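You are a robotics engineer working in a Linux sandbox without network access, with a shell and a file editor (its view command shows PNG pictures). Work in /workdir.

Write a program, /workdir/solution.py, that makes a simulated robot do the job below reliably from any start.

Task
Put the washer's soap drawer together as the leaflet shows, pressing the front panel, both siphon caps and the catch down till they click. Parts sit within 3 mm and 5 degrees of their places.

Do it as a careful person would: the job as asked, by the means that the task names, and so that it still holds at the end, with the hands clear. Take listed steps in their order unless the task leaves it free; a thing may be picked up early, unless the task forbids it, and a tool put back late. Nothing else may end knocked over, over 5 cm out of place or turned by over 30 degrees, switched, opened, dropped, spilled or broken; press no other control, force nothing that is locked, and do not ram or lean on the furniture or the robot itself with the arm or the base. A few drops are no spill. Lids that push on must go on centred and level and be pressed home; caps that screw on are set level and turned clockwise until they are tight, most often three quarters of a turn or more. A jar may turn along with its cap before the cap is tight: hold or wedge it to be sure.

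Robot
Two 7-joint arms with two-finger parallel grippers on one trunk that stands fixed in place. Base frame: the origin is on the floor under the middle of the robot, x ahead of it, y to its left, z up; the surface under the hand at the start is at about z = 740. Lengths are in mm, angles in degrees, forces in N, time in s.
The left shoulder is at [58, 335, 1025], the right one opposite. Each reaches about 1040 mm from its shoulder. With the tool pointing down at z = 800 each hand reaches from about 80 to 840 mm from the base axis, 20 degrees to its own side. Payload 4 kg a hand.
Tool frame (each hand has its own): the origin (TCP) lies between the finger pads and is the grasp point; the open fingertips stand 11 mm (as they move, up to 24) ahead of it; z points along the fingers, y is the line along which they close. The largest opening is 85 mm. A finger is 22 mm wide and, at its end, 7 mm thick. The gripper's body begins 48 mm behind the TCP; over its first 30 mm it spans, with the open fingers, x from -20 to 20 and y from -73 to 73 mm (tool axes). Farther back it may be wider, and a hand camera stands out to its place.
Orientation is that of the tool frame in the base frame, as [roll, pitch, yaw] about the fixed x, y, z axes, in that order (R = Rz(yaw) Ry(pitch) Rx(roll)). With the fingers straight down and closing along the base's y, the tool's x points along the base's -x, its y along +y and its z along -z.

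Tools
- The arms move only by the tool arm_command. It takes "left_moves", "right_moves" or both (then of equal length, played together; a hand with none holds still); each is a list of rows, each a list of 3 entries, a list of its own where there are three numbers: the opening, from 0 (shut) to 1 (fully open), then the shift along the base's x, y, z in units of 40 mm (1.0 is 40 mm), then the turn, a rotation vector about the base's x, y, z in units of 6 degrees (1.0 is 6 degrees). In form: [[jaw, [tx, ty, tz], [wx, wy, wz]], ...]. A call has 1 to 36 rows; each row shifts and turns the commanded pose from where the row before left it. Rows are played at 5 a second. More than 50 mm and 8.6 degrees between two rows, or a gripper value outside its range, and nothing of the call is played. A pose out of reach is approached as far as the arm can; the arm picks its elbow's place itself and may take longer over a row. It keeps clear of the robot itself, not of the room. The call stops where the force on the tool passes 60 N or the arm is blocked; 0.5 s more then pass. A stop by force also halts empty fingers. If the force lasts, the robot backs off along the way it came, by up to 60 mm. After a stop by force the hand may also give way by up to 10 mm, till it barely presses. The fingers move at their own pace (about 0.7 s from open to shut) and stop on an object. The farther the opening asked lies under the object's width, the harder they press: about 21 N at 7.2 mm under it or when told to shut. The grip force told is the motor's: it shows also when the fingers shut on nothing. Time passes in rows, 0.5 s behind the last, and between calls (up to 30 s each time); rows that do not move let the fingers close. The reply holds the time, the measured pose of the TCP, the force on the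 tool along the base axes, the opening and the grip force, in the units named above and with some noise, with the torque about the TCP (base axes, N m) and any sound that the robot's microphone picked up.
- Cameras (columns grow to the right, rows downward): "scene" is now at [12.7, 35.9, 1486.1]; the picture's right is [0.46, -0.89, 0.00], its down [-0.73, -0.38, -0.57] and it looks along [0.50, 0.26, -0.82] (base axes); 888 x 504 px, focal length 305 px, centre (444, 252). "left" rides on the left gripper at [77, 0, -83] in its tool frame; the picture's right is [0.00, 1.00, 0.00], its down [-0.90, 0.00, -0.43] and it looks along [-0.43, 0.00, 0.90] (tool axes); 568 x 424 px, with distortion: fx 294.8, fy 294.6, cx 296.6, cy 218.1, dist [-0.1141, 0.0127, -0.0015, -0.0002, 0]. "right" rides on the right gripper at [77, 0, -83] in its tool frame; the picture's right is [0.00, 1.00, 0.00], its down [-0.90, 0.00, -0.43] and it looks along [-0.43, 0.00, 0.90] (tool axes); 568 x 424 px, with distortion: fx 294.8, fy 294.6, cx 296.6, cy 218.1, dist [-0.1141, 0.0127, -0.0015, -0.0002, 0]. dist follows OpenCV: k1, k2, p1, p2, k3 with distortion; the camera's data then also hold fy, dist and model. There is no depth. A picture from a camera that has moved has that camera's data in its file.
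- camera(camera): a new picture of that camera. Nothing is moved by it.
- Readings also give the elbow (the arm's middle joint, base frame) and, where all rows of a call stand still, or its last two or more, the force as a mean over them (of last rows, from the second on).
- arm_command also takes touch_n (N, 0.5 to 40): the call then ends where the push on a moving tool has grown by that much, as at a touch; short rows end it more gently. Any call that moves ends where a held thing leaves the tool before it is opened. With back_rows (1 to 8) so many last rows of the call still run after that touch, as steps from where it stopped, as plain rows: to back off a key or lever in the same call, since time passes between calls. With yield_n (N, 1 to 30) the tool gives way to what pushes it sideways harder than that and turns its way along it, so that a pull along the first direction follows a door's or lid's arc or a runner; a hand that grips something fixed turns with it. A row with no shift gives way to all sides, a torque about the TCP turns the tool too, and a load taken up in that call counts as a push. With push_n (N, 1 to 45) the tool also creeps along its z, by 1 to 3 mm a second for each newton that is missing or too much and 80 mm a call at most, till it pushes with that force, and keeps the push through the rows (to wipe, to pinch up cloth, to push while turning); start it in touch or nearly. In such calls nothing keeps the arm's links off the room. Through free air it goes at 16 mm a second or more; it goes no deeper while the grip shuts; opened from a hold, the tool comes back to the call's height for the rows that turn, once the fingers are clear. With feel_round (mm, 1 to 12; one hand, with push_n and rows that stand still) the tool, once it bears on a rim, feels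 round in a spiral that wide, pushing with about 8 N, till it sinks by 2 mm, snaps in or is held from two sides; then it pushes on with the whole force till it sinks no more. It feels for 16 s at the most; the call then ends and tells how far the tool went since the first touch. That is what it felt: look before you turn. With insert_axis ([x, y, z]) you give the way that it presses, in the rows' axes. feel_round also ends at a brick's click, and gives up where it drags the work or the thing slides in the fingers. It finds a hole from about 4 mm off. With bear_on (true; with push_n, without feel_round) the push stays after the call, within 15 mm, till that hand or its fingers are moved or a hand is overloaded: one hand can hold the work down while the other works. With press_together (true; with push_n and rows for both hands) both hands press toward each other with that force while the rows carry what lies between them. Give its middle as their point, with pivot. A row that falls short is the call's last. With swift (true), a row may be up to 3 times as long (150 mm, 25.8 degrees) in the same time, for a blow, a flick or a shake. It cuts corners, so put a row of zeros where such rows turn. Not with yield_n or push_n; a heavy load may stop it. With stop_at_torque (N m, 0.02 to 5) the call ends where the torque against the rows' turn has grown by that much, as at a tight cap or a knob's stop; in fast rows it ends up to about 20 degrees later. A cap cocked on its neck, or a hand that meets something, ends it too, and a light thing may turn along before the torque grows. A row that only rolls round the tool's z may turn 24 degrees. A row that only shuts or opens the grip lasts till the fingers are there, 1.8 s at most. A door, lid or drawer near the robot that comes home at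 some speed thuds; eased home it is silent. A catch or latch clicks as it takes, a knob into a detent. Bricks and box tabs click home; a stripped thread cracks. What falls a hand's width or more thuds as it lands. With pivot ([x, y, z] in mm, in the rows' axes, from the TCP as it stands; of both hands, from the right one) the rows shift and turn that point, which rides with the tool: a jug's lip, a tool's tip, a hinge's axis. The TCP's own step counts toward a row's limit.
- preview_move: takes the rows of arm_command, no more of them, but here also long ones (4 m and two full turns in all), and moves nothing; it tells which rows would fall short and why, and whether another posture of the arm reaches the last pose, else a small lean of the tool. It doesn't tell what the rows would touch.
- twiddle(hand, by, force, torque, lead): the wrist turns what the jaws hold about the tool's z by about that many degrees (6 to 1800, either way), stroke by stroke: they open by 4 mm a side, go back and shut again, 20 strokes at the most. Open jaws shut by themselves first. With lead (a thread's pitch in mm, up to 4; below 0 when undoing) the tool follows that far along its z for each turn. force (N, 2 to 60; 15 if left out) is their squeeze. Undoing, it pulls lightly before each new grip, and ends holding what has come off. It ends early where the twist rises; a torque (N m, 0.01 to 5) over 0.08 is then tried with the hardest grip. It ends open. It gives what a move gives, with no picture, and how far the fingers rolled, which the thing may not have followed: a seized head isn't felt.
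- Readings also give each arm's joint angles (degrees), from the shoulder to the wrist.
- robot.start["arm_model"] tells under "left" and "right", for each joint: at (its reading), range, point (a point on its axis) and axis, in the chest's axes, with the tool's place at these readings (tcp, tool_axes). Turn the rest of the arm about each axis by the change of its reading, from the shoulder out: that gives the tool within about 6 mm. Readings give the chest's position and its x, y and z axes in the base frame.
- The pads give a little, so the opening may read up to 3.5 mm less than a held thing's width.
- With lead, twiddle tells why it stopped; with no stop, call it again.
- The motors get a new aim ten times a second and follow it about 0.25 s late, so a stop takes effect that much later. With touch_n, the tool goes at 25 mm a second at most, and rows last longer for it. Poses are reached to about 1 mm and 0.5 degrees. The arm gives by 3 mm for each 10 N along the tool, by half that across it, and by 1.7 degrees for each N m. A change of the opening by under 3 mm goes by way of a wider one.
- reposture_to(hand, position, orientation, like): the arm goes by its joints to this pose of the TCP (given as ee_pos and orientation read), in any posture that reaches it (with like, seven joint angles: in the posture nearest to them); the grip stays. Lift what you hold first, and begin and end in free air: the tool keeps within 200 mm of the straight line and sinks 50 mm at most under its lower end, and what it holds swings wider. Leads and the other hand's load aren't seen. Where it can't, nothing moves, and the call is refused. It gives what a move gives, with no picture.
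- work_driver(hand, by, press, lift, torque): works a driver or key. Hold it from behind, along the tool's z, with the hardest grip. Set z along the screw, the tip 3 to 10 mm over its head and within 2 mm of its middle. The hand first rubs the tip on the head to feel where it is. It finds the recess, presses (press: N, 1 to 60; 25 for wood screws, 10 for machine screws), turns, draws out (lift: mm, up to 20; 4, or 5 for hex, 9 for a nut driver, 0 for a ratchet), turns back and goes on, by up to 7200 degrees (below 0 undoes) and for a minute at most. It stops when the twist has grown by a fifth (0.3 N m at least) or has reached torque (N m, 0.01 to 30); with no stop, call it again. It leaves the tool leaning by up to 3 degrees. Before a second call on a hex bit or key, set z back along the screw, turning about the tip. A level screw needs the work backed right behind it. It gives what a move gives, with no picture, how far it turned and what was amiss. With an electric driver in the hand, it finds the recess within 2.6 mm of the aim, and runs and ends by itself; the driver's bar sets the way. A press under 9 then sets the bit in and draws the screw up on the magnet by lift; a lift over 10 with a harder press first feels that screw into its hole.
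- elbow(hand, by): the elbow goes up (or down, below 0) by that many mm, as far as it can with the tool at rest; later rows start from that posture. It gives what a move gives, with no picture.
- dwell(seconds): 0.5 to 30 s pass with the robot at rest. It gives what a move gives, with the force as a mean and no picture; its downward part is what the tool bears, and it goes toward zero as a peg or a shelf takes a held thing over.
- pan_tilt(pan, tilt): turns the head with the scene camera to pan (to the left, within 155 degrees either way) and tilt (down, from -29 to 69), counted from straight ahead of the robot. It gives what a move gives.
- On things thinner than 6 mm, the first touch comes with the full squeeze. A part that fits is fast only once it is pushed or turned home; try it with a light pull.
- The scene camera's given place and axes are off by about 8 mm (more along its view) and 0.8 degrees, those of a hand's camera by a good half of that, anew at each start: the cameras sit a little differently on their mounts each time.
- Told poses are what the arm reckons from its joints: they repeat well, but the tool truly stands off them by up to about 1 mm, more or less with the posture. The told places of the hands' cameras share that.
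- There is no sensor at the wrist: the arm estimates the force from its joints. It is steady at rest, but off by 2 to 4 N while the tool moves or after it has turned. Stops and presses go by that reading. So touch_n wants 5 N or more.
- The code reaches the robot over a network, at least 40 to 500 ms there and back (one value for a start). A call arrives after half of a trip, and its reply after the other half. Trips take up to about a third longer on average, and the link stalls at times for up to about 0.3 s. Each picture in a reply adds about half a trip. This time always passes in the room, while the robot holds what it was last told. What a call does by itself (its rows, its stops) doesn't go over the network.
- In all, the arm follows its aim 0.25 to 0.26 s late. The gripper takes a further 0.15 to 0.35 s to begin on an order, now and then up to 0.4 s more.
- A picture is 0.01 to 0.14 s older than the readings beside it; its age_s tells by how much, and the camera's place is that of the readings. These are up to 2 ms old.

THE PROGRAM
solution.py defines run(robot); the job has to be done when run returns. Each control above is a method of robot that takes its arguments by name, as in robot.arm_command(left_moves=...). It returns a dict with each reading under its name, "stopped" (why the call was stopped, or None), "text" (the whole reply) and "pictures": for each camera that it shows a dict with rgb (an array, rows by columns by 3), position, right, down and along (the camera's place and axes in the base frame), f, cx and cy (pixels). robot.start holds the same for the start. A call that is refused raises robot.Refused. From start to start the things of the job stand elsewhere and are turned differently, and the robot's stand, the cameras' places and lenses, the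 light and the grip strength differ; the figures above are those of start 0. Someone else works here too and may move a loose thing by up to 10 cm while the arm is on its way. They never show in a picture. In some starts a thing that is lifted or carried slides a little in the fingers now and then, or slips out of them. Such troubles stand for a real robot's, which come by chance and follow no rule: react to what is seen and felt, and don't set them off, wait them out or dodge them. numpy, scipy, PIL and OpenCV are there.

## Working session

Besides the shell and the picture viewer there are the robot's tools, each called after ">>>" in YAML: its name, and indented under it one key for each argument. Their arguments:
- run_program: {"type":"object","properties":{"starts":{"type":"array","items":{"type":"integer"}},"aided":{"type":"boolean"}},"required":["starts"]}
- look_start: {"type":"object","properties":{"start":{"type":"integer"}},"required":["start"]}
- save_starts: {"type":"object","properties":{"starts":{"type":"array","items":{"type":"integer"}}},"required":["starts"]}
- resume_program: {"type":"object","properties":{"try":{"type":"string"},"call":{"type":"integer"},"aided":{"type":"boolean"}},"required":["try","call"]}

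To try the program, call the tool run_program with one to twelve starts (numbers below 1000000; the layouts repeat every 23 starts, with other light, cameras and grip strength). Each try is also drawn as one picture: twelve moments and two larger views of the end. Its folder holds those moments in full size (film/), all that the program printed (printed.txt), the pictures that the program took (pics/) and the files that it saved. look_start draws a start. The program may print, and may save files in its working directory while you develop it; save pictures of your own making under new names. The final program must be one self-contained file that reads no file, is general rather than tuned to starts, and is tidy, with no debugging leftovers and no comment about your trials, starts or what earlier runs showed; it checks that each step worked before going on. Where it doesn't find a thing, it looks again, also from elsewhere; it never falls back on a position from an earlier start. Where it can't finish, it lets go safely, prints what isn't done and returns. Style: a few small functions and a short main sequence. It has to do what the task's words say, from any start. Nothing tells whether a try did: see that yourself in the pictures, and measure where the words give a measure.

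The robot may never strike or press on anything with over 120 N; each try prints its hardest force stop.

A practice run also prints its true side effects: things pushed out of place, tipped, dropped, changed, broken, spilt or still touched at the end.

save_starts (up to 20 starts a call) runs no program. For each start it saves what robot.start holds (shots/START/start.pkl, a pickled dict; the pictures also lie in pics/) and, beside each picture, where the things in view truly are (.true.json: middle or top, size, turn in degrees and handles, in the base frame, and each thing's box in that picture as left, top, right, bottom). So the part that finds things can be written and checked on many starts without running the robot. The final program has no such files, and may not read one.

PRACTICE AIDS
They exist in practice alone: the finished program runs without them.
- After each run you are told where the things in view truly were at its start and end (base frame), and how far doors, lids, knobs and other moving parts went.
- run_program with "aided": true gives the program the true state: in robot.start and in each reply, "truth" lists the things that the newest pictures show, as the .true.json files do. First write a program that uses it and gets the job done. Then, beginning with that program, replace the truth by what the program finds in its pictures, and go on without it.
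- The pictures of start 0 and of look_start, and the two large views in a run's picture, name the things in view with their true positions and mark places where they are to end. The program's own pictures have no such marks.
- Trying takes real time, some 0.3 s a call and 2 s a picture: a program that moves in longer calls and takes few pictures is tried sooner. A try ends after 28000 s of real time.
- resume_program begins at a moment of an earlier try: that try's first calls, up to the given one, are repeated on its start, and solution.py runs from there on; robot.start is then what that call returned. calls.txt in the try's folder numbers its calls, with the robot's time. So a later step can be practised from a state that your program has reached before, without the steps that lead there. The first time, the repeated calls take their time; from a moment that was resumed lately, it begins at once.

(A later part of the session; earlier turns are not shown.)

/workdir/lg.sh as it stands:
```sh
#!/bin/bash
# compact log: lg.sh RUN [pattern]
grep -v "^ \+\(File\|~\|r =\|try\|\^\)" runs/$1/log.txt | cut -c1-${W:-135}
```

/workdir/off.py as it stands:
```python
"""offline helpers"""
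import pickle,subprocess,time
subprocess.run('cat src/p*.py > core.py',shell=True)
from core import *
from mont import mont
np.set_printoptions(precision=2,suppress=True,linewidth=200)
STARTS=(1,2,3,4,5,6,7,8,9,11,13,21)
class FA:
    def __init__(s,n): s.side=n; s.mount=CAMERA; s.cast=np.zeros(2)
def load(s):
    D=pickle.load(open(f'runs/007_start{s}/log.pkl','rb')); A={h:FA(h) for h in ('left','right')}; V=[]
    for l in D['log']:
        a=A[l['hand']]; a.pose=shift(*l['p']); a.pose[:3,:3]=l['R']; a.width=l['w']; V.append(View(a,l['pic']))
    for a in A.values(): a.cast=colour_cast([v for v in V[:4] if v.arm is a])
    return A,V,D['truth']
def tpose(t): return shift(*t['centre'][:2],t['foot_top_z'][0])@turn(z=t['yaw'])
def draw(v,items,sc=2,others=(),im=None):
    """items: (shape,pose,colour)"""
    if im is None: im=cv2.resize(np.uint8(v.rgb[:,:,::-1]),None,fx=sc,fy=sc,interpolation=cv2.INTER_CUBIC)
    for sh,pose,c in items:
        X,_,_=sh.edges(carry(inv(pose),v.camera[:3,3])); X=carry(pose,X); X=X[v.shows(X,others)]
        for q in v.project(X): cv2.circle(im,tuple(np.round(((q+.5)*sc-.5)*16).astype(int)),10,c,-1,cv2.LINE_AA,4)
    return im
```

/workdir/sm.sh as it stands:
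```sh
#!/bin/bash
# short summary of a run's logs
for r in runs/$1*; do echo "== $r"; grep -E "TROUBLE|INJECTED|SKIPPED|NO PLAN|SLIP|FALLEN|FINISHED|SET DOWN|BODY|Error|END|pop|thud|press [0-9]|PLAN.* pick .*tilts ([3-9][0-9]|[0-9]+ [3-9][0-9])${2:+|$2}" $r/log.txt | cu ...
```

```bash
cd /workdir; ./sm.sh 023_start11 "PLAN.*pick|down" | grep -v "press 18.*True True\|left the tool" | cut -c1-128 | head -90
```

```text
== runs/023_start11
  61.2 PLAN front panel pick left w21 cost 1 tilts 0 0 seat cpu 0
  87.1 INJECTED front panel 0.34
  90.3 SLIP left [551.2 136.6 902.9] from [651.7 182.9 876.2] to [485.2 105.7 903. ] w 34.8
  90.3 TROUBLE in insert the front panel slipped out of the fingers
 112.2 FALLEN front panel [667. 142. 752.  90.] 0.90 F v13-16 cpu 12 ('true', array([667., 141., 753.,  90.]))
 152.7 FALLEN front panel [667. 142. 752.  90.] 0.88 F v17-19 cpu 13 ('true', array([667., 141., 753.,  90.]))
 152.7 PLAN front panel pick left w66 cost 173 tilts 24 66 [635.3 254.3 839.8 -51.5  90. ] cpu 1
 200.1 SET DOWN [635.3 254.3 839.8 -51.5  90. ]
 200.1 PLAN front panel pick left w21 cost 45 tilts 66 24 seat cpu 1
 214.6 TROUBLE in pick_up the front panel is not where it was
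 262.5 FALLEN front panel [615. 280. 840.  90.] 0.82 F v26-33 cpu 22 ('true', array([614., 280., 840.,  90.]))
 307.6 FALLEN front panel [614. 280. 840.  90.] 0.89 F v34-36 cpu 9 ('true', array([614., 280., 840.,  90.]))
 307.6 PLAN front panel pick left w66 cost 160 tilts 30 30 [566.9 212.5 839.8 -84.6  90. ] cpu 1
 355.7 SET DOWN [566.9 212.5 839.8 -84.6  90. ]
 355.7 PLAN front panel pick left w21 cost 45 tilts 66 24 seat cpu 2
 402.4   down 10.2 F [-0.9 -1.2 -2.8] w 20.7
 420.5   press 18 h -1.9 [-1.5 -0.9 -0.1] False True
 423.6   press 28 h -1.9 [-0.6  0.8  2.1] False True
 427.5   press 40 h -2.1 [-2.8  0.9  1.4] False True
 429.6 PLAN yellow siphon cap pick right w21 cost 3 tilts 0 0 seat cpu 0
 449.3 INJECTED yellow siphon cap 0.21
 452.3 SLIP right [ 589.3 -143.6  873.5] from [ 737.4 -222.1  845.4] to [441.9 -65.1 873. ] w 33.9
 452.3 TROUBLE in insert the yellow siphon cap slipped out of the fingers
 474.2 FALLEN yellow siphon cap [ 713. -188.  751.   90.] 0.85 F v54-57 cpu 7 ('true', array([ 713., -187.,  750.,   89.]))
 516.2 FALLEN yellow siphon cap [ 713. -188.  750.   90.] 0.91 F v58-60 cpu 5 ('true', array([ 713., -187.,  750.,   89.]))
 516.2 PLAN yellow siphon cap pick right w21 cost 181 tilts 2 2 [ 493.3 -255.1  750.4   43.2   90. ] cpu 3
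 558.6 SET DOWN [ 493.3 -255.1  750.4   43.2   90. ]
 558.6 PLAN yellow siphon cap pick right w21 cost 96 tilts 50 40 [ 602.6 -394.9  740.   -21.8    0. ] cpu 2
 594.0 SET DOWN [ 630.9 -109.7  740.    -1.2    0. ]
 594.0 PLAN yellow siphon cap pick right w21 cost 1 tilts 0 0 seat cpu 0
 634.4   down 1.4 F [-0.7 -2.2  0.2] w 20.7
 650.5 TROUBLE in advance the blue siphon cap is not found
 668.8 FALLEN blue siphon cap [750. 161. 751.  90.] 0.87 F v80-83 cpu 6 ('true', array([750., 161., 750.,  89.]))
 708.6 FALLEN blue siphon cap [749. 161. 750.  90.] 0.93 F v84-86 cpu 6 ('true', array([750., 161., 750.,  89.]))
 708.6 PLAN blue siphon cap pick left w21 cost 95 tilts 34 56 [608.7 278.6 740.   52.4   0. ] cpu 3
 732.5 INJECTED blue siphon cap 0.26
 737.8 SLIP left [682.2 203.2 873. ] from [728.5 159.  830.7] to [594.8 289.5 869. ] w 33.6
 737.8 TROUBLE in set_down the blue siphon cap slipped out of the fingers
 782.9 FALLEN blue siphon cap [620. 142. 750.  90.] 0.39 F v90-97 cpu 8 ('true', array([619., 142., 750.,  89.]))
 825.2 FALLEN blue siphon cap [619. 142. 747.  93.] 0.32 P v98-100 cpu 5 ('true', array([619., 142., 750.,  89.]))
 825.2 TROUBLE in survey no camera gets there
 869.9 FALLEN blue siphon cap [620. 142. 750.  90.] 0.40 F v101-108 cpu 7 ('true', array([619., 142., 750.,  89.]))
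 904.5 FALLEN blue siphon cap [619. 142. 750.  85.] 0.29 P v109-111 cpu 3 ('true', array([619., 142., 750.,  89.]))
 923.7 FALLEN blue siphon cap [620. 142. 750.  90.] 0.36 F v112-114 cpu 4 ('true', array([619., 142., 750.,  89.]))
 940.8 FALLEN blue siphon cap [620. 142. 750.  90.] 0.39 F v115-117 cpu 5 ('true', array([619., 142., 750.,  89.]))
 940.8 PLAN blue siphon cap pick left w21 cost 177 tilts 2 2 [662.7 223.5 750.3  29.4  90. ] cpu 5
 959.5 TROUBLE in pick_up the fingers met something at the blue siphon cap
1001.1 FALLEN blue siphon cap [619. 164. 750.  90.] 0.35 F v119-126 cpu 11 ('true', array([619., 164., 750.,  90.]))
1041.7 FALLEN blue siphon cap [619. 164. 750.  90.] 0.32 F v127-129 cpu 5 ('true', array([619., 164., 750.,  90.]))
1061.9 FALLEN blue siphon cap [619. 164. 750.  90.] 0.34 F v130-132 cpu 5 ('true', array([619., 164., 750.,  90.]))
1082.1 FALLEN blue siphon cap [619. 164. 750.  90.] 0.33 F v133-135 cpu 5 ('true', array([619., 164., 750.,  90.]))
1082.1 PLAN blue siphon cap pick left w21 cost 178 tilts 2 2 [ 654.2  258.3  750.4 -178.4   90. ] cpu 3
1099.1 TROUBLE in pick_up the fingers met something at the blue siphon cap
1142.2 FALLEN blue siphon cap [623. 208. 764. 168.] 0.04 P v137-144 cpu 6 ('true', array([615., 207., 750.,  89.]))
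1179.1 FALLEN blue siphon cap [618. 197. 765.  38.] 0.21 P v145-147 cpu 2 ('true', array([615., 207., 750.,  89.]))
1195.7 FALLEN blue siphon cap [622. 208. 758.   0.] 0.08 F v148-150 cpu 4 ('true', array([615., 207., 750.,  89.]))
1215.3 FALLEN blue siphon cap [615. 207. 751.  87.] 0.06 P v151-153 cpu 6 ('true', array([615., 207., 750.,  89.]))
1215.3 SKIPPED blue siphon cap
1215.3 PLAN yellow grille pick right w6 cost 0 tilts 0 0 seat cpu 0
1235.9 TROUBLE in pick_up the yellow grille is not where it was
1257.6 PLAN yellow grille pick right w6 cost 0 tilts 0 0 seat cpu 0
1304.0   down 0.8 F [-1.4  0.5  0. ] w 6.0
1307.8 PLAN blue grille pick right w6 cost 12 tilts 8 8 seat cpu 0
1322.4 SLIP right [713.2 -40.7 811.7] from [713.7 -40.4 785.4] to [713.7 -40.4 811.6] w 0.0
1322.4 TROUBLE in pick_up the blue grille slipped out of the fingers
1341.8 FALLEN blue grille [714. -39. 753.   0.] 0.88 F v170-173 cpu 11 ('true', array([714., -39., 753.,   0.]))
1380.2 FALLEN blue grille [715. -40. 753.   0.] 0.98 F v174-176 cpu 8 ('true', array([714., -39., 753.,   0.]))
1380.2 PLAN blue grille pick right w6 cost 12 tilts 8 8 seat cpu 0
1414.7   down 8.4 F [-0.4 -0.1  0.4] w 6.0
1426.1   down 8.1 F [-1.3 -1.  -0.2] w 6.0
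1436.9   down 7.7 F [-0.6 -0.8  0.9] w 6.0
1449.7   down 7.6 F [ 1.1 -0.1  0.8] w 6.0
1462.6   down 7.8 F [0.2 0.  0.8] w 6.0
1473.6   down 8.3 F [-1.6  0.1 -0.5] w 6.0
1490.5 SET DOWN [ 620.5 -184.2  740.  -165.2    0. ]
1490.5 TROUBLE in insert the blue grille does not go in
1530.1 FALLEN blue grille [ 621. -184.  753.    0.] 0.92 F v206-213 cpu 13 ('true', array([ 621., -183.,  753.,    0.]))
1566.6 FALLEN blue grille [ 622. -184.  754.    0.] 0.99 F v214-216 cpu 9 ('true', array([ 621., -183.,  753.,    0.]))
1566.6 PLAN blue grille pick right w6 cost 1 tilts 0 0 seat cpu 0
1610.1   down 0.6 F [0.1 2.1 4.9] w 6.0
1615.7 PLAN powder comb pick right w26 cost 4 tilts 0 0 seat cpu 0
1629.3 INJECTED powder comb 0.36
1632.9 SLIP right [ 641.8 -172.3  909.8] from [ 760.8 -311.4  885.1] to [552.6 -67.3 909.5] w 39.6
1632.9 TROUBLE in insert the powder comb slipped out of the fingers
1652.5 FALLEN powder comb [ 667. -253.  742.   90.] 0.70 F v228-231 cpu 8 ('true', array([ 667., -253.,  742.,   90.]))
1686.1 FALLEN powder comb [ 667. -254.  742.   90.] 0.86 F v232-234 cpu 10 ('true', array([ 667., -253.,  742.,   90.]))
1686.1 PLAN powder comb pick right w50 cost 145 tilts 2 2 [ 715.8 -417.3  741.8   37.3   90. ] cpu 1
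1733.0 SET DOWN [ 715.8 -417.3  741.8   37.3   90. ]
1733.0 PLAN powder comb pick right w26 cost 62 tilts 50 40 seat cpu 1
```

```bash
cd /workdir && W=130 ./lg.sh 023_start11 | sed -n '/ 355.7 PLAN/,/ 429.6 PLAN/p' | grep -v joints | head -50; python3 vw.py 023_start11 1 3 - 25 38 39 41 44 46 47 48r 55r
```

```text
 355.7 PLAN front panel pick left w21 cost 45 tilts 66 24 seat cpu 2
 363.9    fit front panel v [42] [-0.   0.  -0.9 -0.5  0.6 -0.2] 0.63
 373.9    fit front panel v [43] [ 0.  -0.  -1.9  2.5  1.6 -0. ] 0.41
 378.0    fit front panel v [44] [-0.  -0.5  0.1 -1.3  0.2 -0. ] 0.09
 378.0    fit front panel v [44] [  0.2 -13.9  -0.5   3.   -0.8   3.1] 0.13
 378.0    fit front panel v [44] [  0.1  -0.8  -0.2 -11.   -1.3  16.5] 0.29
 378.0   held 20.7 [-1.5 -0.5 -0.   1.8  1.8  1.3]
 378.0 PLAN front panel held left w17 cost 13 tilts 66 25 seat cpu 0
 385.0    fit front panel v [45] [-0.  -0.   0.1 -0.   0.6  0. ] 0.01
 385.0    fit front panel v [45] [  0.1 -13.7  -0.4  -0.4  -1.5   9.3] 0.09
 385.0    fit front panel v [45] [ -0.1  -4.6   0.1 -16.1  -1.   27.2] 0.23
 385.0    fit drawer body v [45] [ 0.1  0.   0.1 -0.5  1.5  0.9] 0.84
 387.6    fit front panel v [46] [-0.  -0.   0.1 -0.   0.8  0. ] 0.03
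 387.6    fit front panel v [46] [  0.1 -18.1  -0.4  -1.4  -0.7  11.9] 0.10
 387.6    fit front panel v [46] [ -0.1  -4.7   0.2 -14.5  -1.2  28.2] 0.22
 387.6    fit drawer body v [46] [ 0.  -0.   0.1  0.5 -0.4  0.6] 0.87
 389.6    fit front panel v [47] [-0.   0.2  0.5  0.1  1.1 -0.1] 0.03
 389.6    fit front panel v [47] [-0.1  2.9 -0.2  0.6  0.4  2.3] 0.02
 389.6    fit front panel v [47] [  0.  -13.9  -0.1  -5.3  -1.1  23.9] 0.12
 389.6    fit drawer body v [47] [ 0.1 -0.   0.  -0.2 -0.2  0.7] 0.87
 391.7    fit front panel v [48] [ 0.  -0.1  0.1 -0.3  0.7  0. ] 0.02
 391.7    fit front panel v [48] [  0.1 -17.6  -0.4  -1.4  -0.7  12. ] 0.10
 391.7    fit front panel v [48] [-0.1 -2.1  0.1 -7.9 -1.  33. ] 0.23
 391.7    fit drawer body v [48] [ 0.  -0.  -0.1 -0.   0.1  0.8] 0.88
 402.4    > left stopped in row 32 (left hand): TOUCH |  F [-0.9 -1.2 -2.8]
 402.4   down 10.2 F [-0.9 -1.2 -2.8] w 20.7
 407.7    fit drawer body v [49] [ 0.1 -0.1  0.1  0.8 -4.1  1. ] 0.86
 420.5    > left stopped in row 10 (left hand): TOUCH |  F [-1.5 -0.9 -0.1]
 420.5   press 18 h -1.9 [-1.5 -0.9 -0.1] False True
 423.6    > left stopped in row 11 (left hand): TOUCH |  F [-0.6  0.8  2.1]
 423.6   press 28 h -1.9 [-0.6  0.8  2.1] False True
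 427.5    > left stopped in row 15 (left hand): TOUCH |  F [-2.8  0.9  1.4]
 427.5   press 40 h -2.1 [-2.8  0.9  1.4] False True
 429.6   pressed front panel False
 429.6    fit drawer body v [50] [ 0.1 -0.1 -0.6  0.1 -4.   0.7] 0.88
 429.6 PLAN yellow siphon cap pick right w21 cost 3 tilts 0 0 seat cpu 0
```

View /workdir/v/a.png

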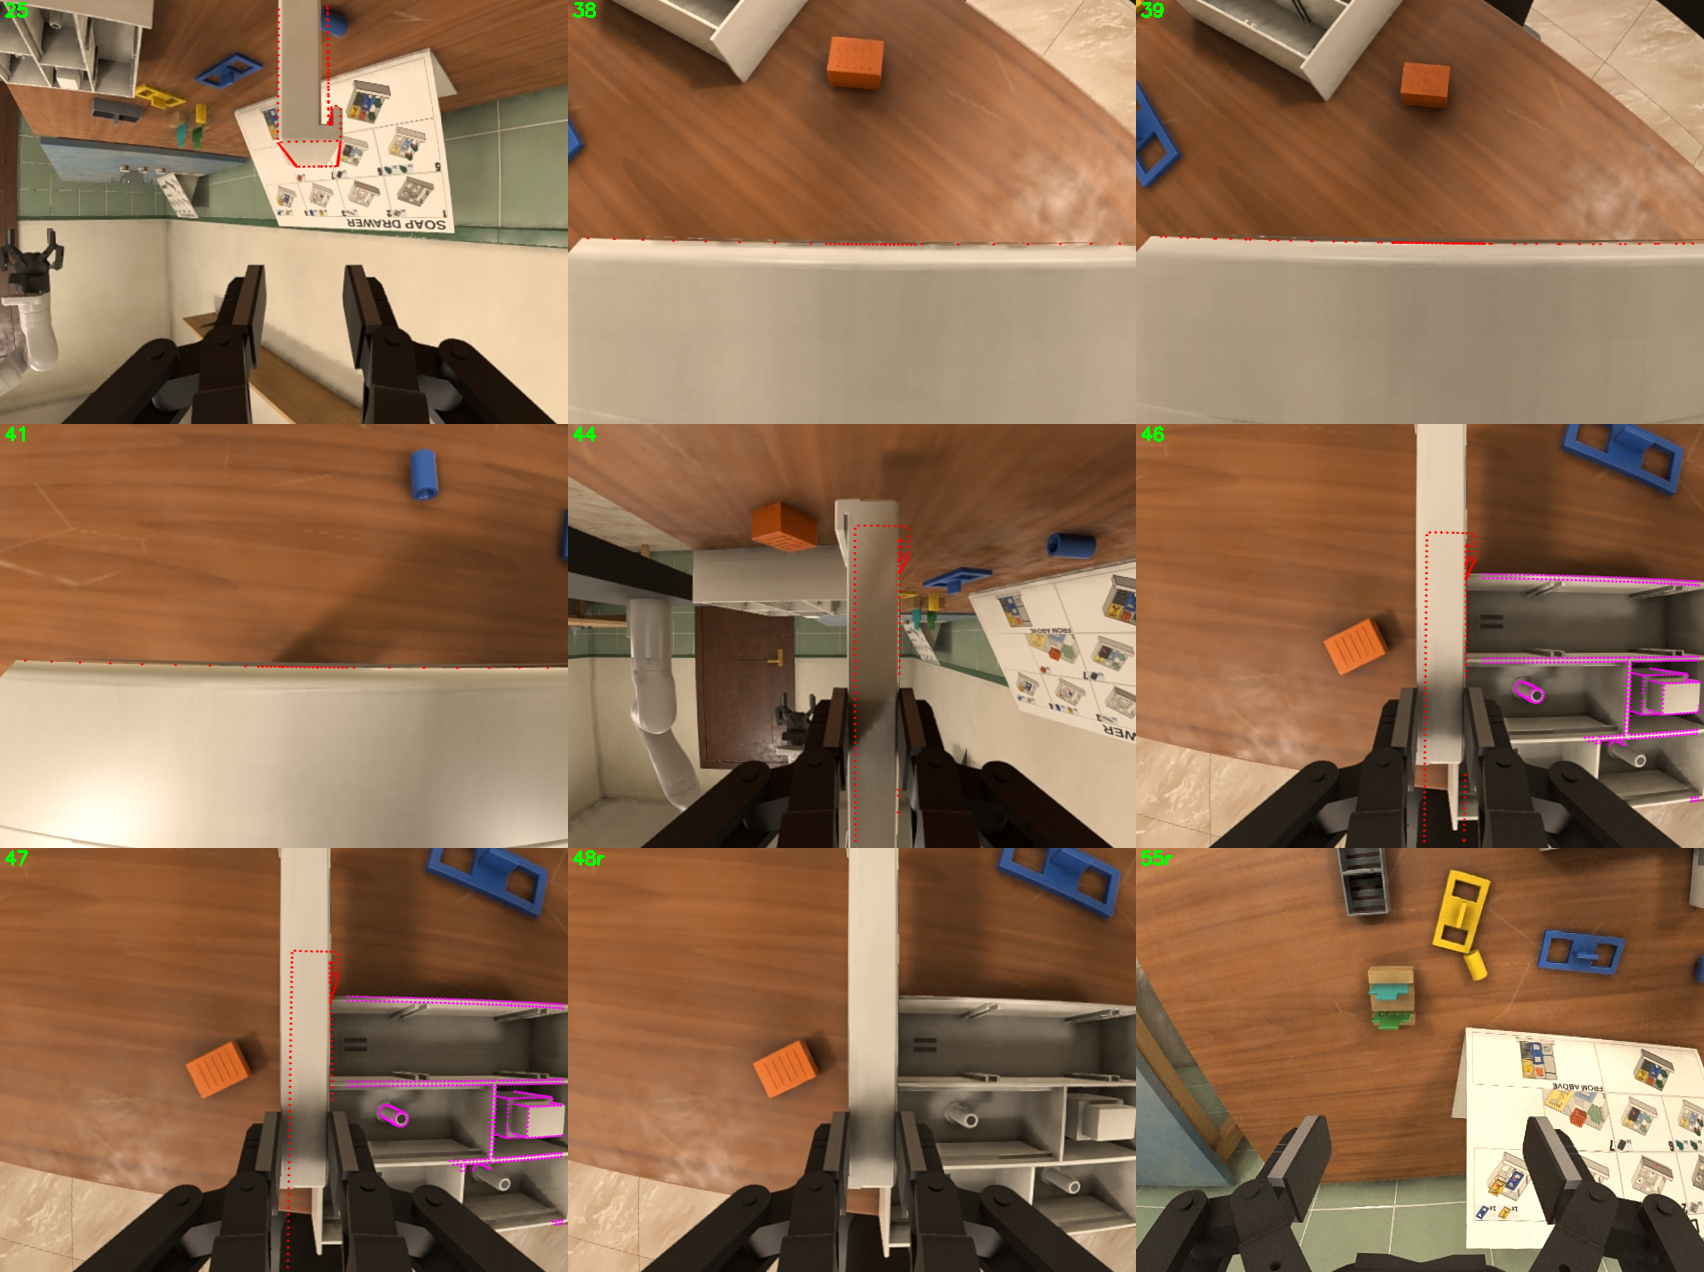

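```bash
cd /workdir && ls && wc -l src/*.py && cat src/p1_shapes.py src/p2_things.py
```

```text
build.sh
col.py
core.py
dev.py
dry.py
dry2.py
dry3.py
dry4.py
dry5.py
e1.py
e2.py
e3.py
e4.py
e5.py
inj.py
lg.sh
lib0.py
log.txt
m1.py
m2.py
m3.py
meas.py
mont.py
off.py
pics
runs
shots
side.py
sm.sh
solution.py
src
src_v1
start0
t1.py
t10.py
t11.py
t12.py
t13.py
t14.py
t15.py
t16.py
t17.py
t18.py
t19.py
t2.py
t3.py
t4.py
t5.py
t6.py
t7.py
t8.py
t9.py
v
vw.py
x1.pkl
  220 src/p1_shapes.py
  130 src/p2_things.py
  338 src/p3_see.py
   95 src/p4_arms.py
  176 src/p5_plan.py
  415 src/p6_steps.py
 1374 total
"""Puts the washer's soap drawer together in the leaflet's order.

Every part is found by fitting a model of its edges to the pictures of the hand cameras. Before a part
goes in, it and the drawer body are measured in one and the same picture. Lengths are in mm.
"""
import itertools
import re
from collections import Counter, namedtuple
from contextlib import suppress
from functools import cache, cached_property

import cv2
import numpy as np
from scipy.optimize import differential_evolution, least_squares, minimize
from scipy.spatial.transform import Rotation

TABLE = 740.0
RIM = 56.0
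DOWN = np.diag([-1.0, 1.0, -1.0, 1.0])


# ---------------------------------------------------------------- poses (4 x 4 matrices)

def shift(x=0.0, y=0.0, z=0.0):
    pose = np.eye(4)
    pose[:3, 3] = x, y, z
    return pose


def turn(x=0.0, y=0.0, z=0.0):
    """A rotation by this rotation vector, in degrees."""
    pose = np.eye(4)
    pose[:3, :3] = cv2.Rodrigues(np.radians([x, y, z]))[0]
    return pose


def twist(d):
    return shift(*d[3:]) @ turn(*d[:3])


def untwist(pose):
    return np.r_[Rotation.from_matrix(pose[:3, :3]).as_rotvec(degrees=True), pose[:3, 3]]


def inv(pose):
    return np.linalg.inv(pose)


def carry(pose, points):
    return np.asarray(points, float) @ pose[:3, :3].T + pose[:3, 3]


def yaw_of(pose):
    return np.degrees(np.arctan2(pose[1, 0] - pose[0, 1], pose[0, 0] + pose[1, 1]))


def lean_of(pose):
    return np.degrees(np.arccos(np.clip(pose[2, 2], -1, 1)))


def level(pose):
    return shift(*pose[:2, 3], TABLE) @ turn(z=yaw_of(pose))


def wrap(angle):
    return (angle + 180) % 360 - 180


# ---------------------------------------------------------------- shapes

def both_x(*boxes):
    return [b for x0, x1, *rest in boxes for b in ([x0, x1, *rest], [-x1, -x0, *rest])]


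def both_y(*boxes):
    return [b for x0, x1, y0, y1, *rest in boxes for b in ([x0, x1, y0, y1, *rest], [x0, x1, -y1, -y0, *rest])]


def box_corners(boxes):
    return boxes[:, list(itertools.product((0, 1), (2, 3), (4, 5)))]


def box_distance(boxes, points):
    """The distance from each point to the nearest box, below 0 inside."""
    out = np.maximum(boxes[:, 0::2] - points[:, None], points[:, None] - boxes[:, 1::2])
    return (np.linalg.norm(np.maximum(out, 0), axis=2) + np.minimum(out.max(2), 0)).min(1)


def box_hides(boxes, points, eye, beyond=False):
    """Whether a box lies on the ray from the eye to each point (or also beyond the point)."""
    ray = eye - points
    ray = np.where(abs(ray) < 1e-6, 1e-6, ray)[:, None]
    a = (boxes[:, 0::2] + 0.1 - points[:, None]) / ray
    b = (boxes[:, 1::2] - 0.1 - points[:, None]) / ray
    enter, leave = np.minimum(a, b).max(2), np.maximum(a, b).min(2)
    return ((leave > enter) & (enter < 1) & (beyond | (leave > 0))).any(1)


def box_edges(boxes, spacing):
    """Points along all edges of the boxes, and the axis that each edge runs along."""
    points, axes = [], []
    for box, axis in itertools.product(boxes, range(3)):
        spans = list(box.reshape(3, 2))
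        low, high = spans[axis]
        count = max(1, round((high - low) / spacing))
        spans[axis] = low + (np.arange(count) + 0.5) * (high - low) / count
        points += itertools.product(*spans)
        axes += [axis] * (4 * count)
    return np.reshape(points, (-1, 3)), np.array(axes, int)


class Shape:
    """A union of boxes (x0, x1, y0, y1, z0, z1) and upright cylinders (x, y, radius, z0, z1)."""

    def __init__(self, boxes=(), cylinders=(), plain=(), spacing=2.0):
        """Plain boxes take up room, but their edges are too faint to be measured."""
        boxes = np.array(boxes, float).reshape(-1, 6)
        self.cylinders = cylinders
        self.boxes = np.vstack([boxes, np.reshape(plain, (-1, 6))])
        self.solids = np.vstack([self.boxes] + [[x - r, x + r, y - r, y + r, z0, z1] for x, y, r, z0, z1 in cylinders])
        self.hulls = list(box_corners(self.boxes))
        for x, y, r, z0, z1 in cylinders:
            angles = np.linspace(0, 2 * np.pi, 16, endpoint=False)
            self.hulls.append(np.array([(x + r * np.cos(a), y + r * np.sin(a), z) for a in angles for z in (z0, z1)]))
        self.corners = np.vstack(self.hulls)
        self.middle = (self.corners.min(0) + self.corners.max(0)) / 2
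        self.radius = np.linalg.norm(self.corners - self.middle, axis=1).max()
        self.creases = self.find_creases(boxes, spacing)
        self.skin = box_edges(self.solids, 2 * spacing)[0]

    def find_creases(self, boxes, spacing):
        """Points on the outer edges of the boxes, and the normals of the two faces that meet there."""
        if not len(boxes):
            return np.zeros((3, 0, 3))
        points, axes = box_edges(boxes, spacing)
        along, u, v = (np.eye(3)[(axes + k) % 3] for k in range(3))
        quarters = np.array(list(itertools.product((-1, 1), repeat=2)))
        filled = np.transpose([box_distance(self.boxes, points + 0.2 * (a * u + b * v) + 0.01 * along) < 0
                               for a, b in quarters])
        keep = np.flatnonzero(filled.sum(1) == 1)
        cells = np.c_[np.where(along, points / spacing, points * 2), axes][keep].round()
        outward = -quarters[filled.argmax(1)]
        creases = np.array([points, u * outward[:, :1], v * outward[:, 1:]])
        return creases[:, keep[np.unique(cells, axis=0, return_index=True)[1]]]

    def edges(self, eye):
        """Points on the edges seen from the eye, the edges' directions, and the way into the shape where
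        an edge hides what lies behind it (zero where both of its faces show)."""
        creases = [self.creases]
        for x, y, r, z0, z1 in self.cylinders:
            angles = np.linspace(-np.pi, np.pi, int(3 * r), endpoint=False)
            radial = np.c_[np.cos(angles), np.sin(angles), 0 * angles]
            creases += [np.array([(r - 0.2) * radial + [x, y, z], radial, 0 * radial + [0, 0, up]])
                        for z, up in ((z0, -1), (z1, 1))]
            facing = np.arctan2(eye[1] - y, eye[0] - x)
            half = np.arccos(min(1.0, r / np.hypot(eye[0] - x, eye[1] - y)))
            for a in (facing - half, facing + half)[:2 if half > 0.5 else 0]:
                point, *faces = [np.array([np.cos(a + d), np.sin(a + d), 0]) for d in (0, -np.pi / 4, np.pi / 4)]
                creases += [np.array([r * point + [x, y, z], *faces])[:, None] for z in np.arange(z0 + 2, z1 - 1, 2)]
        points, first, second = np.concatenate(creases, 1)
        showing = sum(((eye - points) * face).sum(1) > 0 for face in (first, second))
        seen = (showing > 0) & ~box_hides(self.boxes, points, eye)
        return points[seen], np.cross(first, second)[seen], (-(first + second) * (showing == 1)[:, None])[seen]


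def body_shape():
    """Origin under the middle; the front flange is at -y and the long compartment at -x."""
    walls = [[-91.8, 91.8, -99.9, -97.2, 0, RIM], [-83.9, 83.9, 97.2, 99.9, 0, RIM],
             [-28.9, 28.9, 21.1, 23.9, 0, RIM], [26.1, 83.9, 0.1, 2.9, 0, RIM],
             *both_x([81.2, 83.9, -99.9, 99.9, 0, RIM], [26.1, 28.9, -99.9, 99.9, 0, RIM])]
    boss = [[-11, 11, 46, 78, 0, 61.8], [-14.9, 14.9, 42.1, 81.9, 0, 45.8]]
    ribs = [[x, x + 4, y + dy, y + dy + 3, 0, 54] for x in (-81, -33) for y in (-30, 65) for dy in (-5.5, 2.5)]
    ledges = [*both_x([22, 26, -97, 21, 44, 48]), [29, 33, 3, 97, 44, 48], [77, 81, 3, 97, 44, 48],
              [29, 33, -97, 0, 30, 34], [77, 81, -97, 0, 30, 34]]
    return Shape(walls + boss, [(0, -38, 5.3, 3, 38.3), (55, 50, 5.3, 3, 38.3)],
                 ribs + ledges + [[-83.9, 83.9, -99.9, 99.9, 0, 3]], spacing=3.0)


def panel_shape():
    """The printed face is at -y; the channels for the body's flange are at +y."""
    return Shape([[-99.8, 99.8, -12.9, 2.6, 0, 65.8], [-99.8, 99.8, -12.9, 7.8, RIM, 65.8],
                  *both_x([93.2, 99.8, -12.9, 12.7, 0, 65.8], [85.5, 99.8, 9.1, 12.7, 0, 65.8])], spacing=3.0)


def grille_shape(length):
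    end = length / 2 - 0.6
    return Shape([*both_x([16.6, 25.1, -end, end, 0, 7.4]), *both_y([-25.1, 25.1, end - 8.9, end, 0, 7.4]),
                  [-25.1, 25.1, -17.5, 17.5, 0, 7.4], [-2.8, 2.8, -14.6, 14.6, 0, 25.8]])


def sieve_shape():
    return Shape([*both_x([22.7, 24.8, -47.1, 47.1, 0, 27.8]), *both_y([-24.8, 24.8, 45, 47.1, 0, 27.8]),
                  [-24.8, 24.8, -2, 2, 0, 27.8], [-14.7, 14.7, -2, 2, 0, 43.9]],
                 plain=[[-24.8, 24.8, -47.1, 47.1, 0, 3]])


def plate_shape(teeth):
    """A plate with a tab on top, and teeth of that length at its foot."""
    return Shape([[-24.8, 24.8, -1.8, 1.8, teeth, 49.8], [-12.5, 12.5, -1.8, 1.8, teeth, 69.8]]
                 + [[x - 2.8, x + 2.8, -1.8, 1.8, 0.6, 49.8] for x in range(-22, 23, 11) if teeth])


def leaflet_shape():
    """A folded sheet that stands on its foot at y = 0 and leans back toward +y."""
    return Shape([[-210, 210, 0.51 * z, 193 - 0.22 * z, z, z + 19] for z in range(0, 265, 19)], spacing=10.0)


def finger_reach(width):
    """How far the fingertips stand ahead of the TCP at this opening."""
    return np.sqrt(57.15 ** 2 - (width / 2 - 4.9) ** 2) - 32.9


def hand_boxes(width):
    """The fingers, their links, the palm, the camera and the wrist, in the tool frame."""
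    y, tip = width / 2, finger_reach(width)
    fingers = both_y([-11, 11, y, y + 7.5, tip - 38, tip], [-8, 8, y + 7, y + 14, tip - 40, tip - 9],
                     [-19, 19, y, y + 30, tip - 52, tip - 38], [-20, 20, 0.85 * y, y / 2 + 52, tip - 85, tip - 50])
    return np.array(fingers + [[-20, 20, -y / 4 - 63, y / 4 + 63, -80, -44], [-38, 38, -38, 38, -150, -80],
                               [-60, -38, -18, 18, -125, -85], [30, 70, -48, 48, -175, -145],
                               [-46, 46, -46, 46, -330, -150], [60, 98, -15, 15, -112, -76]], float)


# ---------------------------------------------------------------- the things

GAP = 14.0
ALONG_X, ALONG_Y, ALONG_Z = [(0, 0, 90), (0, 0, 270)], [(0, 0, 0), (0, 0, 180)], [(90, 0, 0), (-90, 0, 0)]
ALL_ROUND = [(0, 0, yaw) for yaw in range(0, 360, 30)]
UPRIGHT, ON_FACE, ON_SIDE = (0, 0, 0), (90, 0, 0), (0, 90, 0)
FROM_ABOVE, ANY_WAY = range(-24, 65, 8), range(-176, 180, 8)
ACROSS = [tilt for tilt in ANY_WAY if 45 < abs(tilt) < 135]

# How far a thing's lean and height may be off: flat on the table, in the holder, or lying on other things.
FLAT, LEANING, PERCHED = (0.05, 0.2), (1.5, 0.2), (3.0, 2.5)

# The fingers close along the thing's y as turned by each of the frames, with their pads' middles at the point.
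Grip = namedtuple('Grip', 'frames width point cost tilts', defaults=(0, FROM_ABOVE))


class Thing:
    """A thing on the table, which looks the same at each of its turns; its pose is None until it is found."""

    def __init__(self, name, colour, shape, grips=(), turns=(0, 180), pose=None):
        self.name, self.colour, self.shape, self.grips, self.turns = name, colour, shape, grips, turns
        self.pose, self.play = pose, FLAT

    def grasp(self, grip, frame, tilt):
        """The tool's pose on the thing. The fingertips end at most 9 past the point; where the thing may be
        lying, they also end short of its far sides."""
        tool = shift(*grip.point) @ turn(*frame) @ turn(y=tilt) @ DOWN
        tips, heading = carry(tool, [(-11, 0, 9), (11, 0, 9)]), np.sign(tool[:3, 2].round(2))
        ends = (heading * self.shape.corners).max(0) - 0.3
        beyond = (heading * tips).max(0) - np.minimum(heading * grip.point + 9, ends)
        back = -heading * np.maximum(beyond, 0) * ([0, 0, 1] if grip.tilts is FROM_ABOVE else 1)
        return shift(*back) @ tool @ shift(z=9 - finger_reach(grip.width))

    @cached_property
    def grasps(self):
        """Each way to hold the thing: its cost, the width, and the tool's pose on the thing."""
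        return [(grip.cost, grip.width, self.grasp(grip, frame, tilt))
                for grip in self.grips for frame in grip.frames for tilt in grip.tilts]

    def resting(self, x, y, rotation, lift=0.0):
        """The pose with the middle over this place and the lowest corner lifted so far off the table."""
        pose = rotation @ shift(*-self.shape.middle)
        return shift(x, y, TABLE + lift - carry(pose, self.shape.corners)[:, 2].min()) @ pose


class Part(Thing):
    """A thing that goes straight down, over the length of its stroke, into its seat in the body. On the way
    it keeps to one side of its play, by the nudge along y, where that makes room for a finger. The rests are
    the ways it can lie on the table; a part with a foot stands in the holder, that high over the table."""

    def __init__(self, name, colour, shape, seat, stroke, grips, rests, clicks=False, nudge=0.0, foot=0.0, **more):
        super().__init__(name, colour, shape, grips, **more)
        self.seat, self.stroke, self.rests, self.clicks = shift(*seat), stroke, rests, clicks
        self.nudge, self.foot, self.seated, self.astray = nudge, foot, False, False


def make_parts():
    """The parts in the order of the leaflet's steps."""
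    cap = dict(shape=Shape(cylinders=[(0, 0, 10.4, 0, 36)]), stroke=30.5, clicks=True, turns=range(0, 360, 30),
               grips=[Grip(ALL_ROUND, 20.6, (0, 0, 28)), Grip(ALL_ROUND, 20.6, (0, 0, 26), 15, ANY_WAY),
                      Grip(ALONG_Z, 36, (0, 0, 18), 25, ANY_WAY)], rests=[UPRIGHT, ON_FACE])
    grille = dict(stroke=8, rests=[UPRIGHT], grips=[Grip(ALONG_X, 6, (0, 0, 19.5)), Grip(ALONG_Y, 30, (0, 0, 19.5), 6),
                                                    Grip(ALONG_X, 50.4, (0, 0, 5), 30, ANY_WAY)])
    plate = dict(stroke=51, foot=6, rests=[ON_FACE],
                 grips=[Grip(ALONG_X, 26, (0, 0, 65)), Grip(ALONG_Y, 4, (0, 0, 65), 6),
                        Grip(ALONG_X, 26, (0, 0, 63), 15, (-40, -32, -24, 24, 32, 40)),
                        Grip(ALONG_X, 50, (0, 0, 38), 15, ANY_WAY), Grip(ALONG_X, 26, (0, 0, 62), 20, ACROSS),
                        Grip(ALONG_X, 50, (0, 0, 10), 25, ACROSS), Grip(ALONG_Z, 70, (0, 0, 35), 25, ANY_WAY)])
    return [
        Part('front panel', 'white', panel_shape(), (0, -104.7, 0.8), 56, clicks=True, nudge=3.2, turns=(0,),
             grips=[Grip([(0, 0, 0)], 20.6, (-9, -2.6, 58)), Grip([(0, 0, 180)], 20.6, (9, -2.6, 58)),
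                    Grip(ALONG_Z, 65.8, (0, -5, 33), 15, ANY_WAY)],
             rests=[UPRIGHT, ON_FACE, ON_SIDE, (-90, 0, 0), (0, -90, 0)]),
        Part('yellow siphon cap', 'yellow', seat=(55, 50, 8), **cap),
        Part('blue siphon cap', 'blue', seat=(0, -38, 8), **cap),
        Part('yellow grille', 'yellow', grille_shape(93), (55, 50, 48), **grille),
        Part('blue grille', 'blue', grille_shape(117), (0, -38, 48), **grille),
        Part('powder comb', 'green', plate_shape(36), (-55, 65, 4), **plate),
        Part('liquid gate', 'teal', plate_shape(0), (-55, -30, 4), **plate),
        Part('tablet sieve', 'grey', sieve_shape(), (55, -48.5, 34), 22, rests=[UPRIGHT, ON_FACE, ON_SIDE],
             grips=[Grip(ALONG_Y, 4, (0, 0, 39.5)), Grip(ALONG_X, 30, (0, 0, 39.5), 6),
                    Grip(ALONG_X, 50, (0, 0, 14), 25, ANY_WAY), Grip(ALONG_Y, 4, (0, 0, 37), 25, ANY_WAY)]),
        Part('release catch', 'orange', Shape([[-14.8, 14.8, -19.8, 19.8, 0, 21.6]]), (0, 62, 46), 16, clicks=True,
             grips=[Grip(ALONG_X, 30, (0, 0, 21.5)), Grip(ALONG_Y, 40, (0, 0, 21.5), 6),
                    Grip(ALONG_X, 30, (0, 0, 11), 25, ANY_WAY), Grip(ALONG_Y, 40, (0, 0, 11), 25, ANY_WAY),
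                    Grip(ALONG_Z, 22, (0, 0, 11), 25, ANY_WAY)], rests=[UPRIGHT, ON_FACE, ON_SIDE])]


def make_holder(pose=None):
    return Thing('holder', 'wood', Shape([[-30, 30, -40, 40, 0, 26]]), pose=pose)


class Scene:
    def __init__(self, robot):
        self.robot, self.views, self.edge = robot, [], 0.0
        self.arms = [Arm(robot, side) for side in ('left', 'right')]
        self.parts, self.holder = make_parts(), make_holder()
        self.body = Thing('drawer body', 'white', body_shape(), turns=(0,),
                          grips=[Grip(ALONG_X, 3, (-27.5, 0, 58.7)), Grip(ALONG_X, 3, (-82.5, 19, 51))])
        self.leaflet = Thing('leaflet', 'white', leaflet_shape())

    def others(self, *left_out):
        things = [self.body, self.holder, self.leaflet] + self.parts
        return [thing for thing in things if thing.pose is not None and thing not in left_out]

    def clutter(self, *left_out):
        """Points on the edges of all things."""
        return np.vstack([np.zeros((0, 3))] + [carry(t.pose, t.shape.skin) for t in self.others(*left_out)])

    def ceiling(self, *left_out):
        """A height that is clear of all things but the leaflet."""
        things = self.others(self.leaflet, *left_out, *(arm.load for arm in self.arms))
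        return max([TABLE + 90] + [carry(t.pose, t.shape.corners)[:, 2].max() + 11 for t in things])

    def seat(self, part):
        return self.body.pose @ part.seat

    def seated(self):
        return [part for part in self.parts if part.seated]

    def holding(self, part):
        return next((arm for arm in self.arms if arm.load is part), None)

    def place(self, thing, pose):
        """Notes a thing's pose; the seated parts go with the body."""
        thing.pose = pose
        for part in self.seated():
            part.pose = self.seat(part)
```

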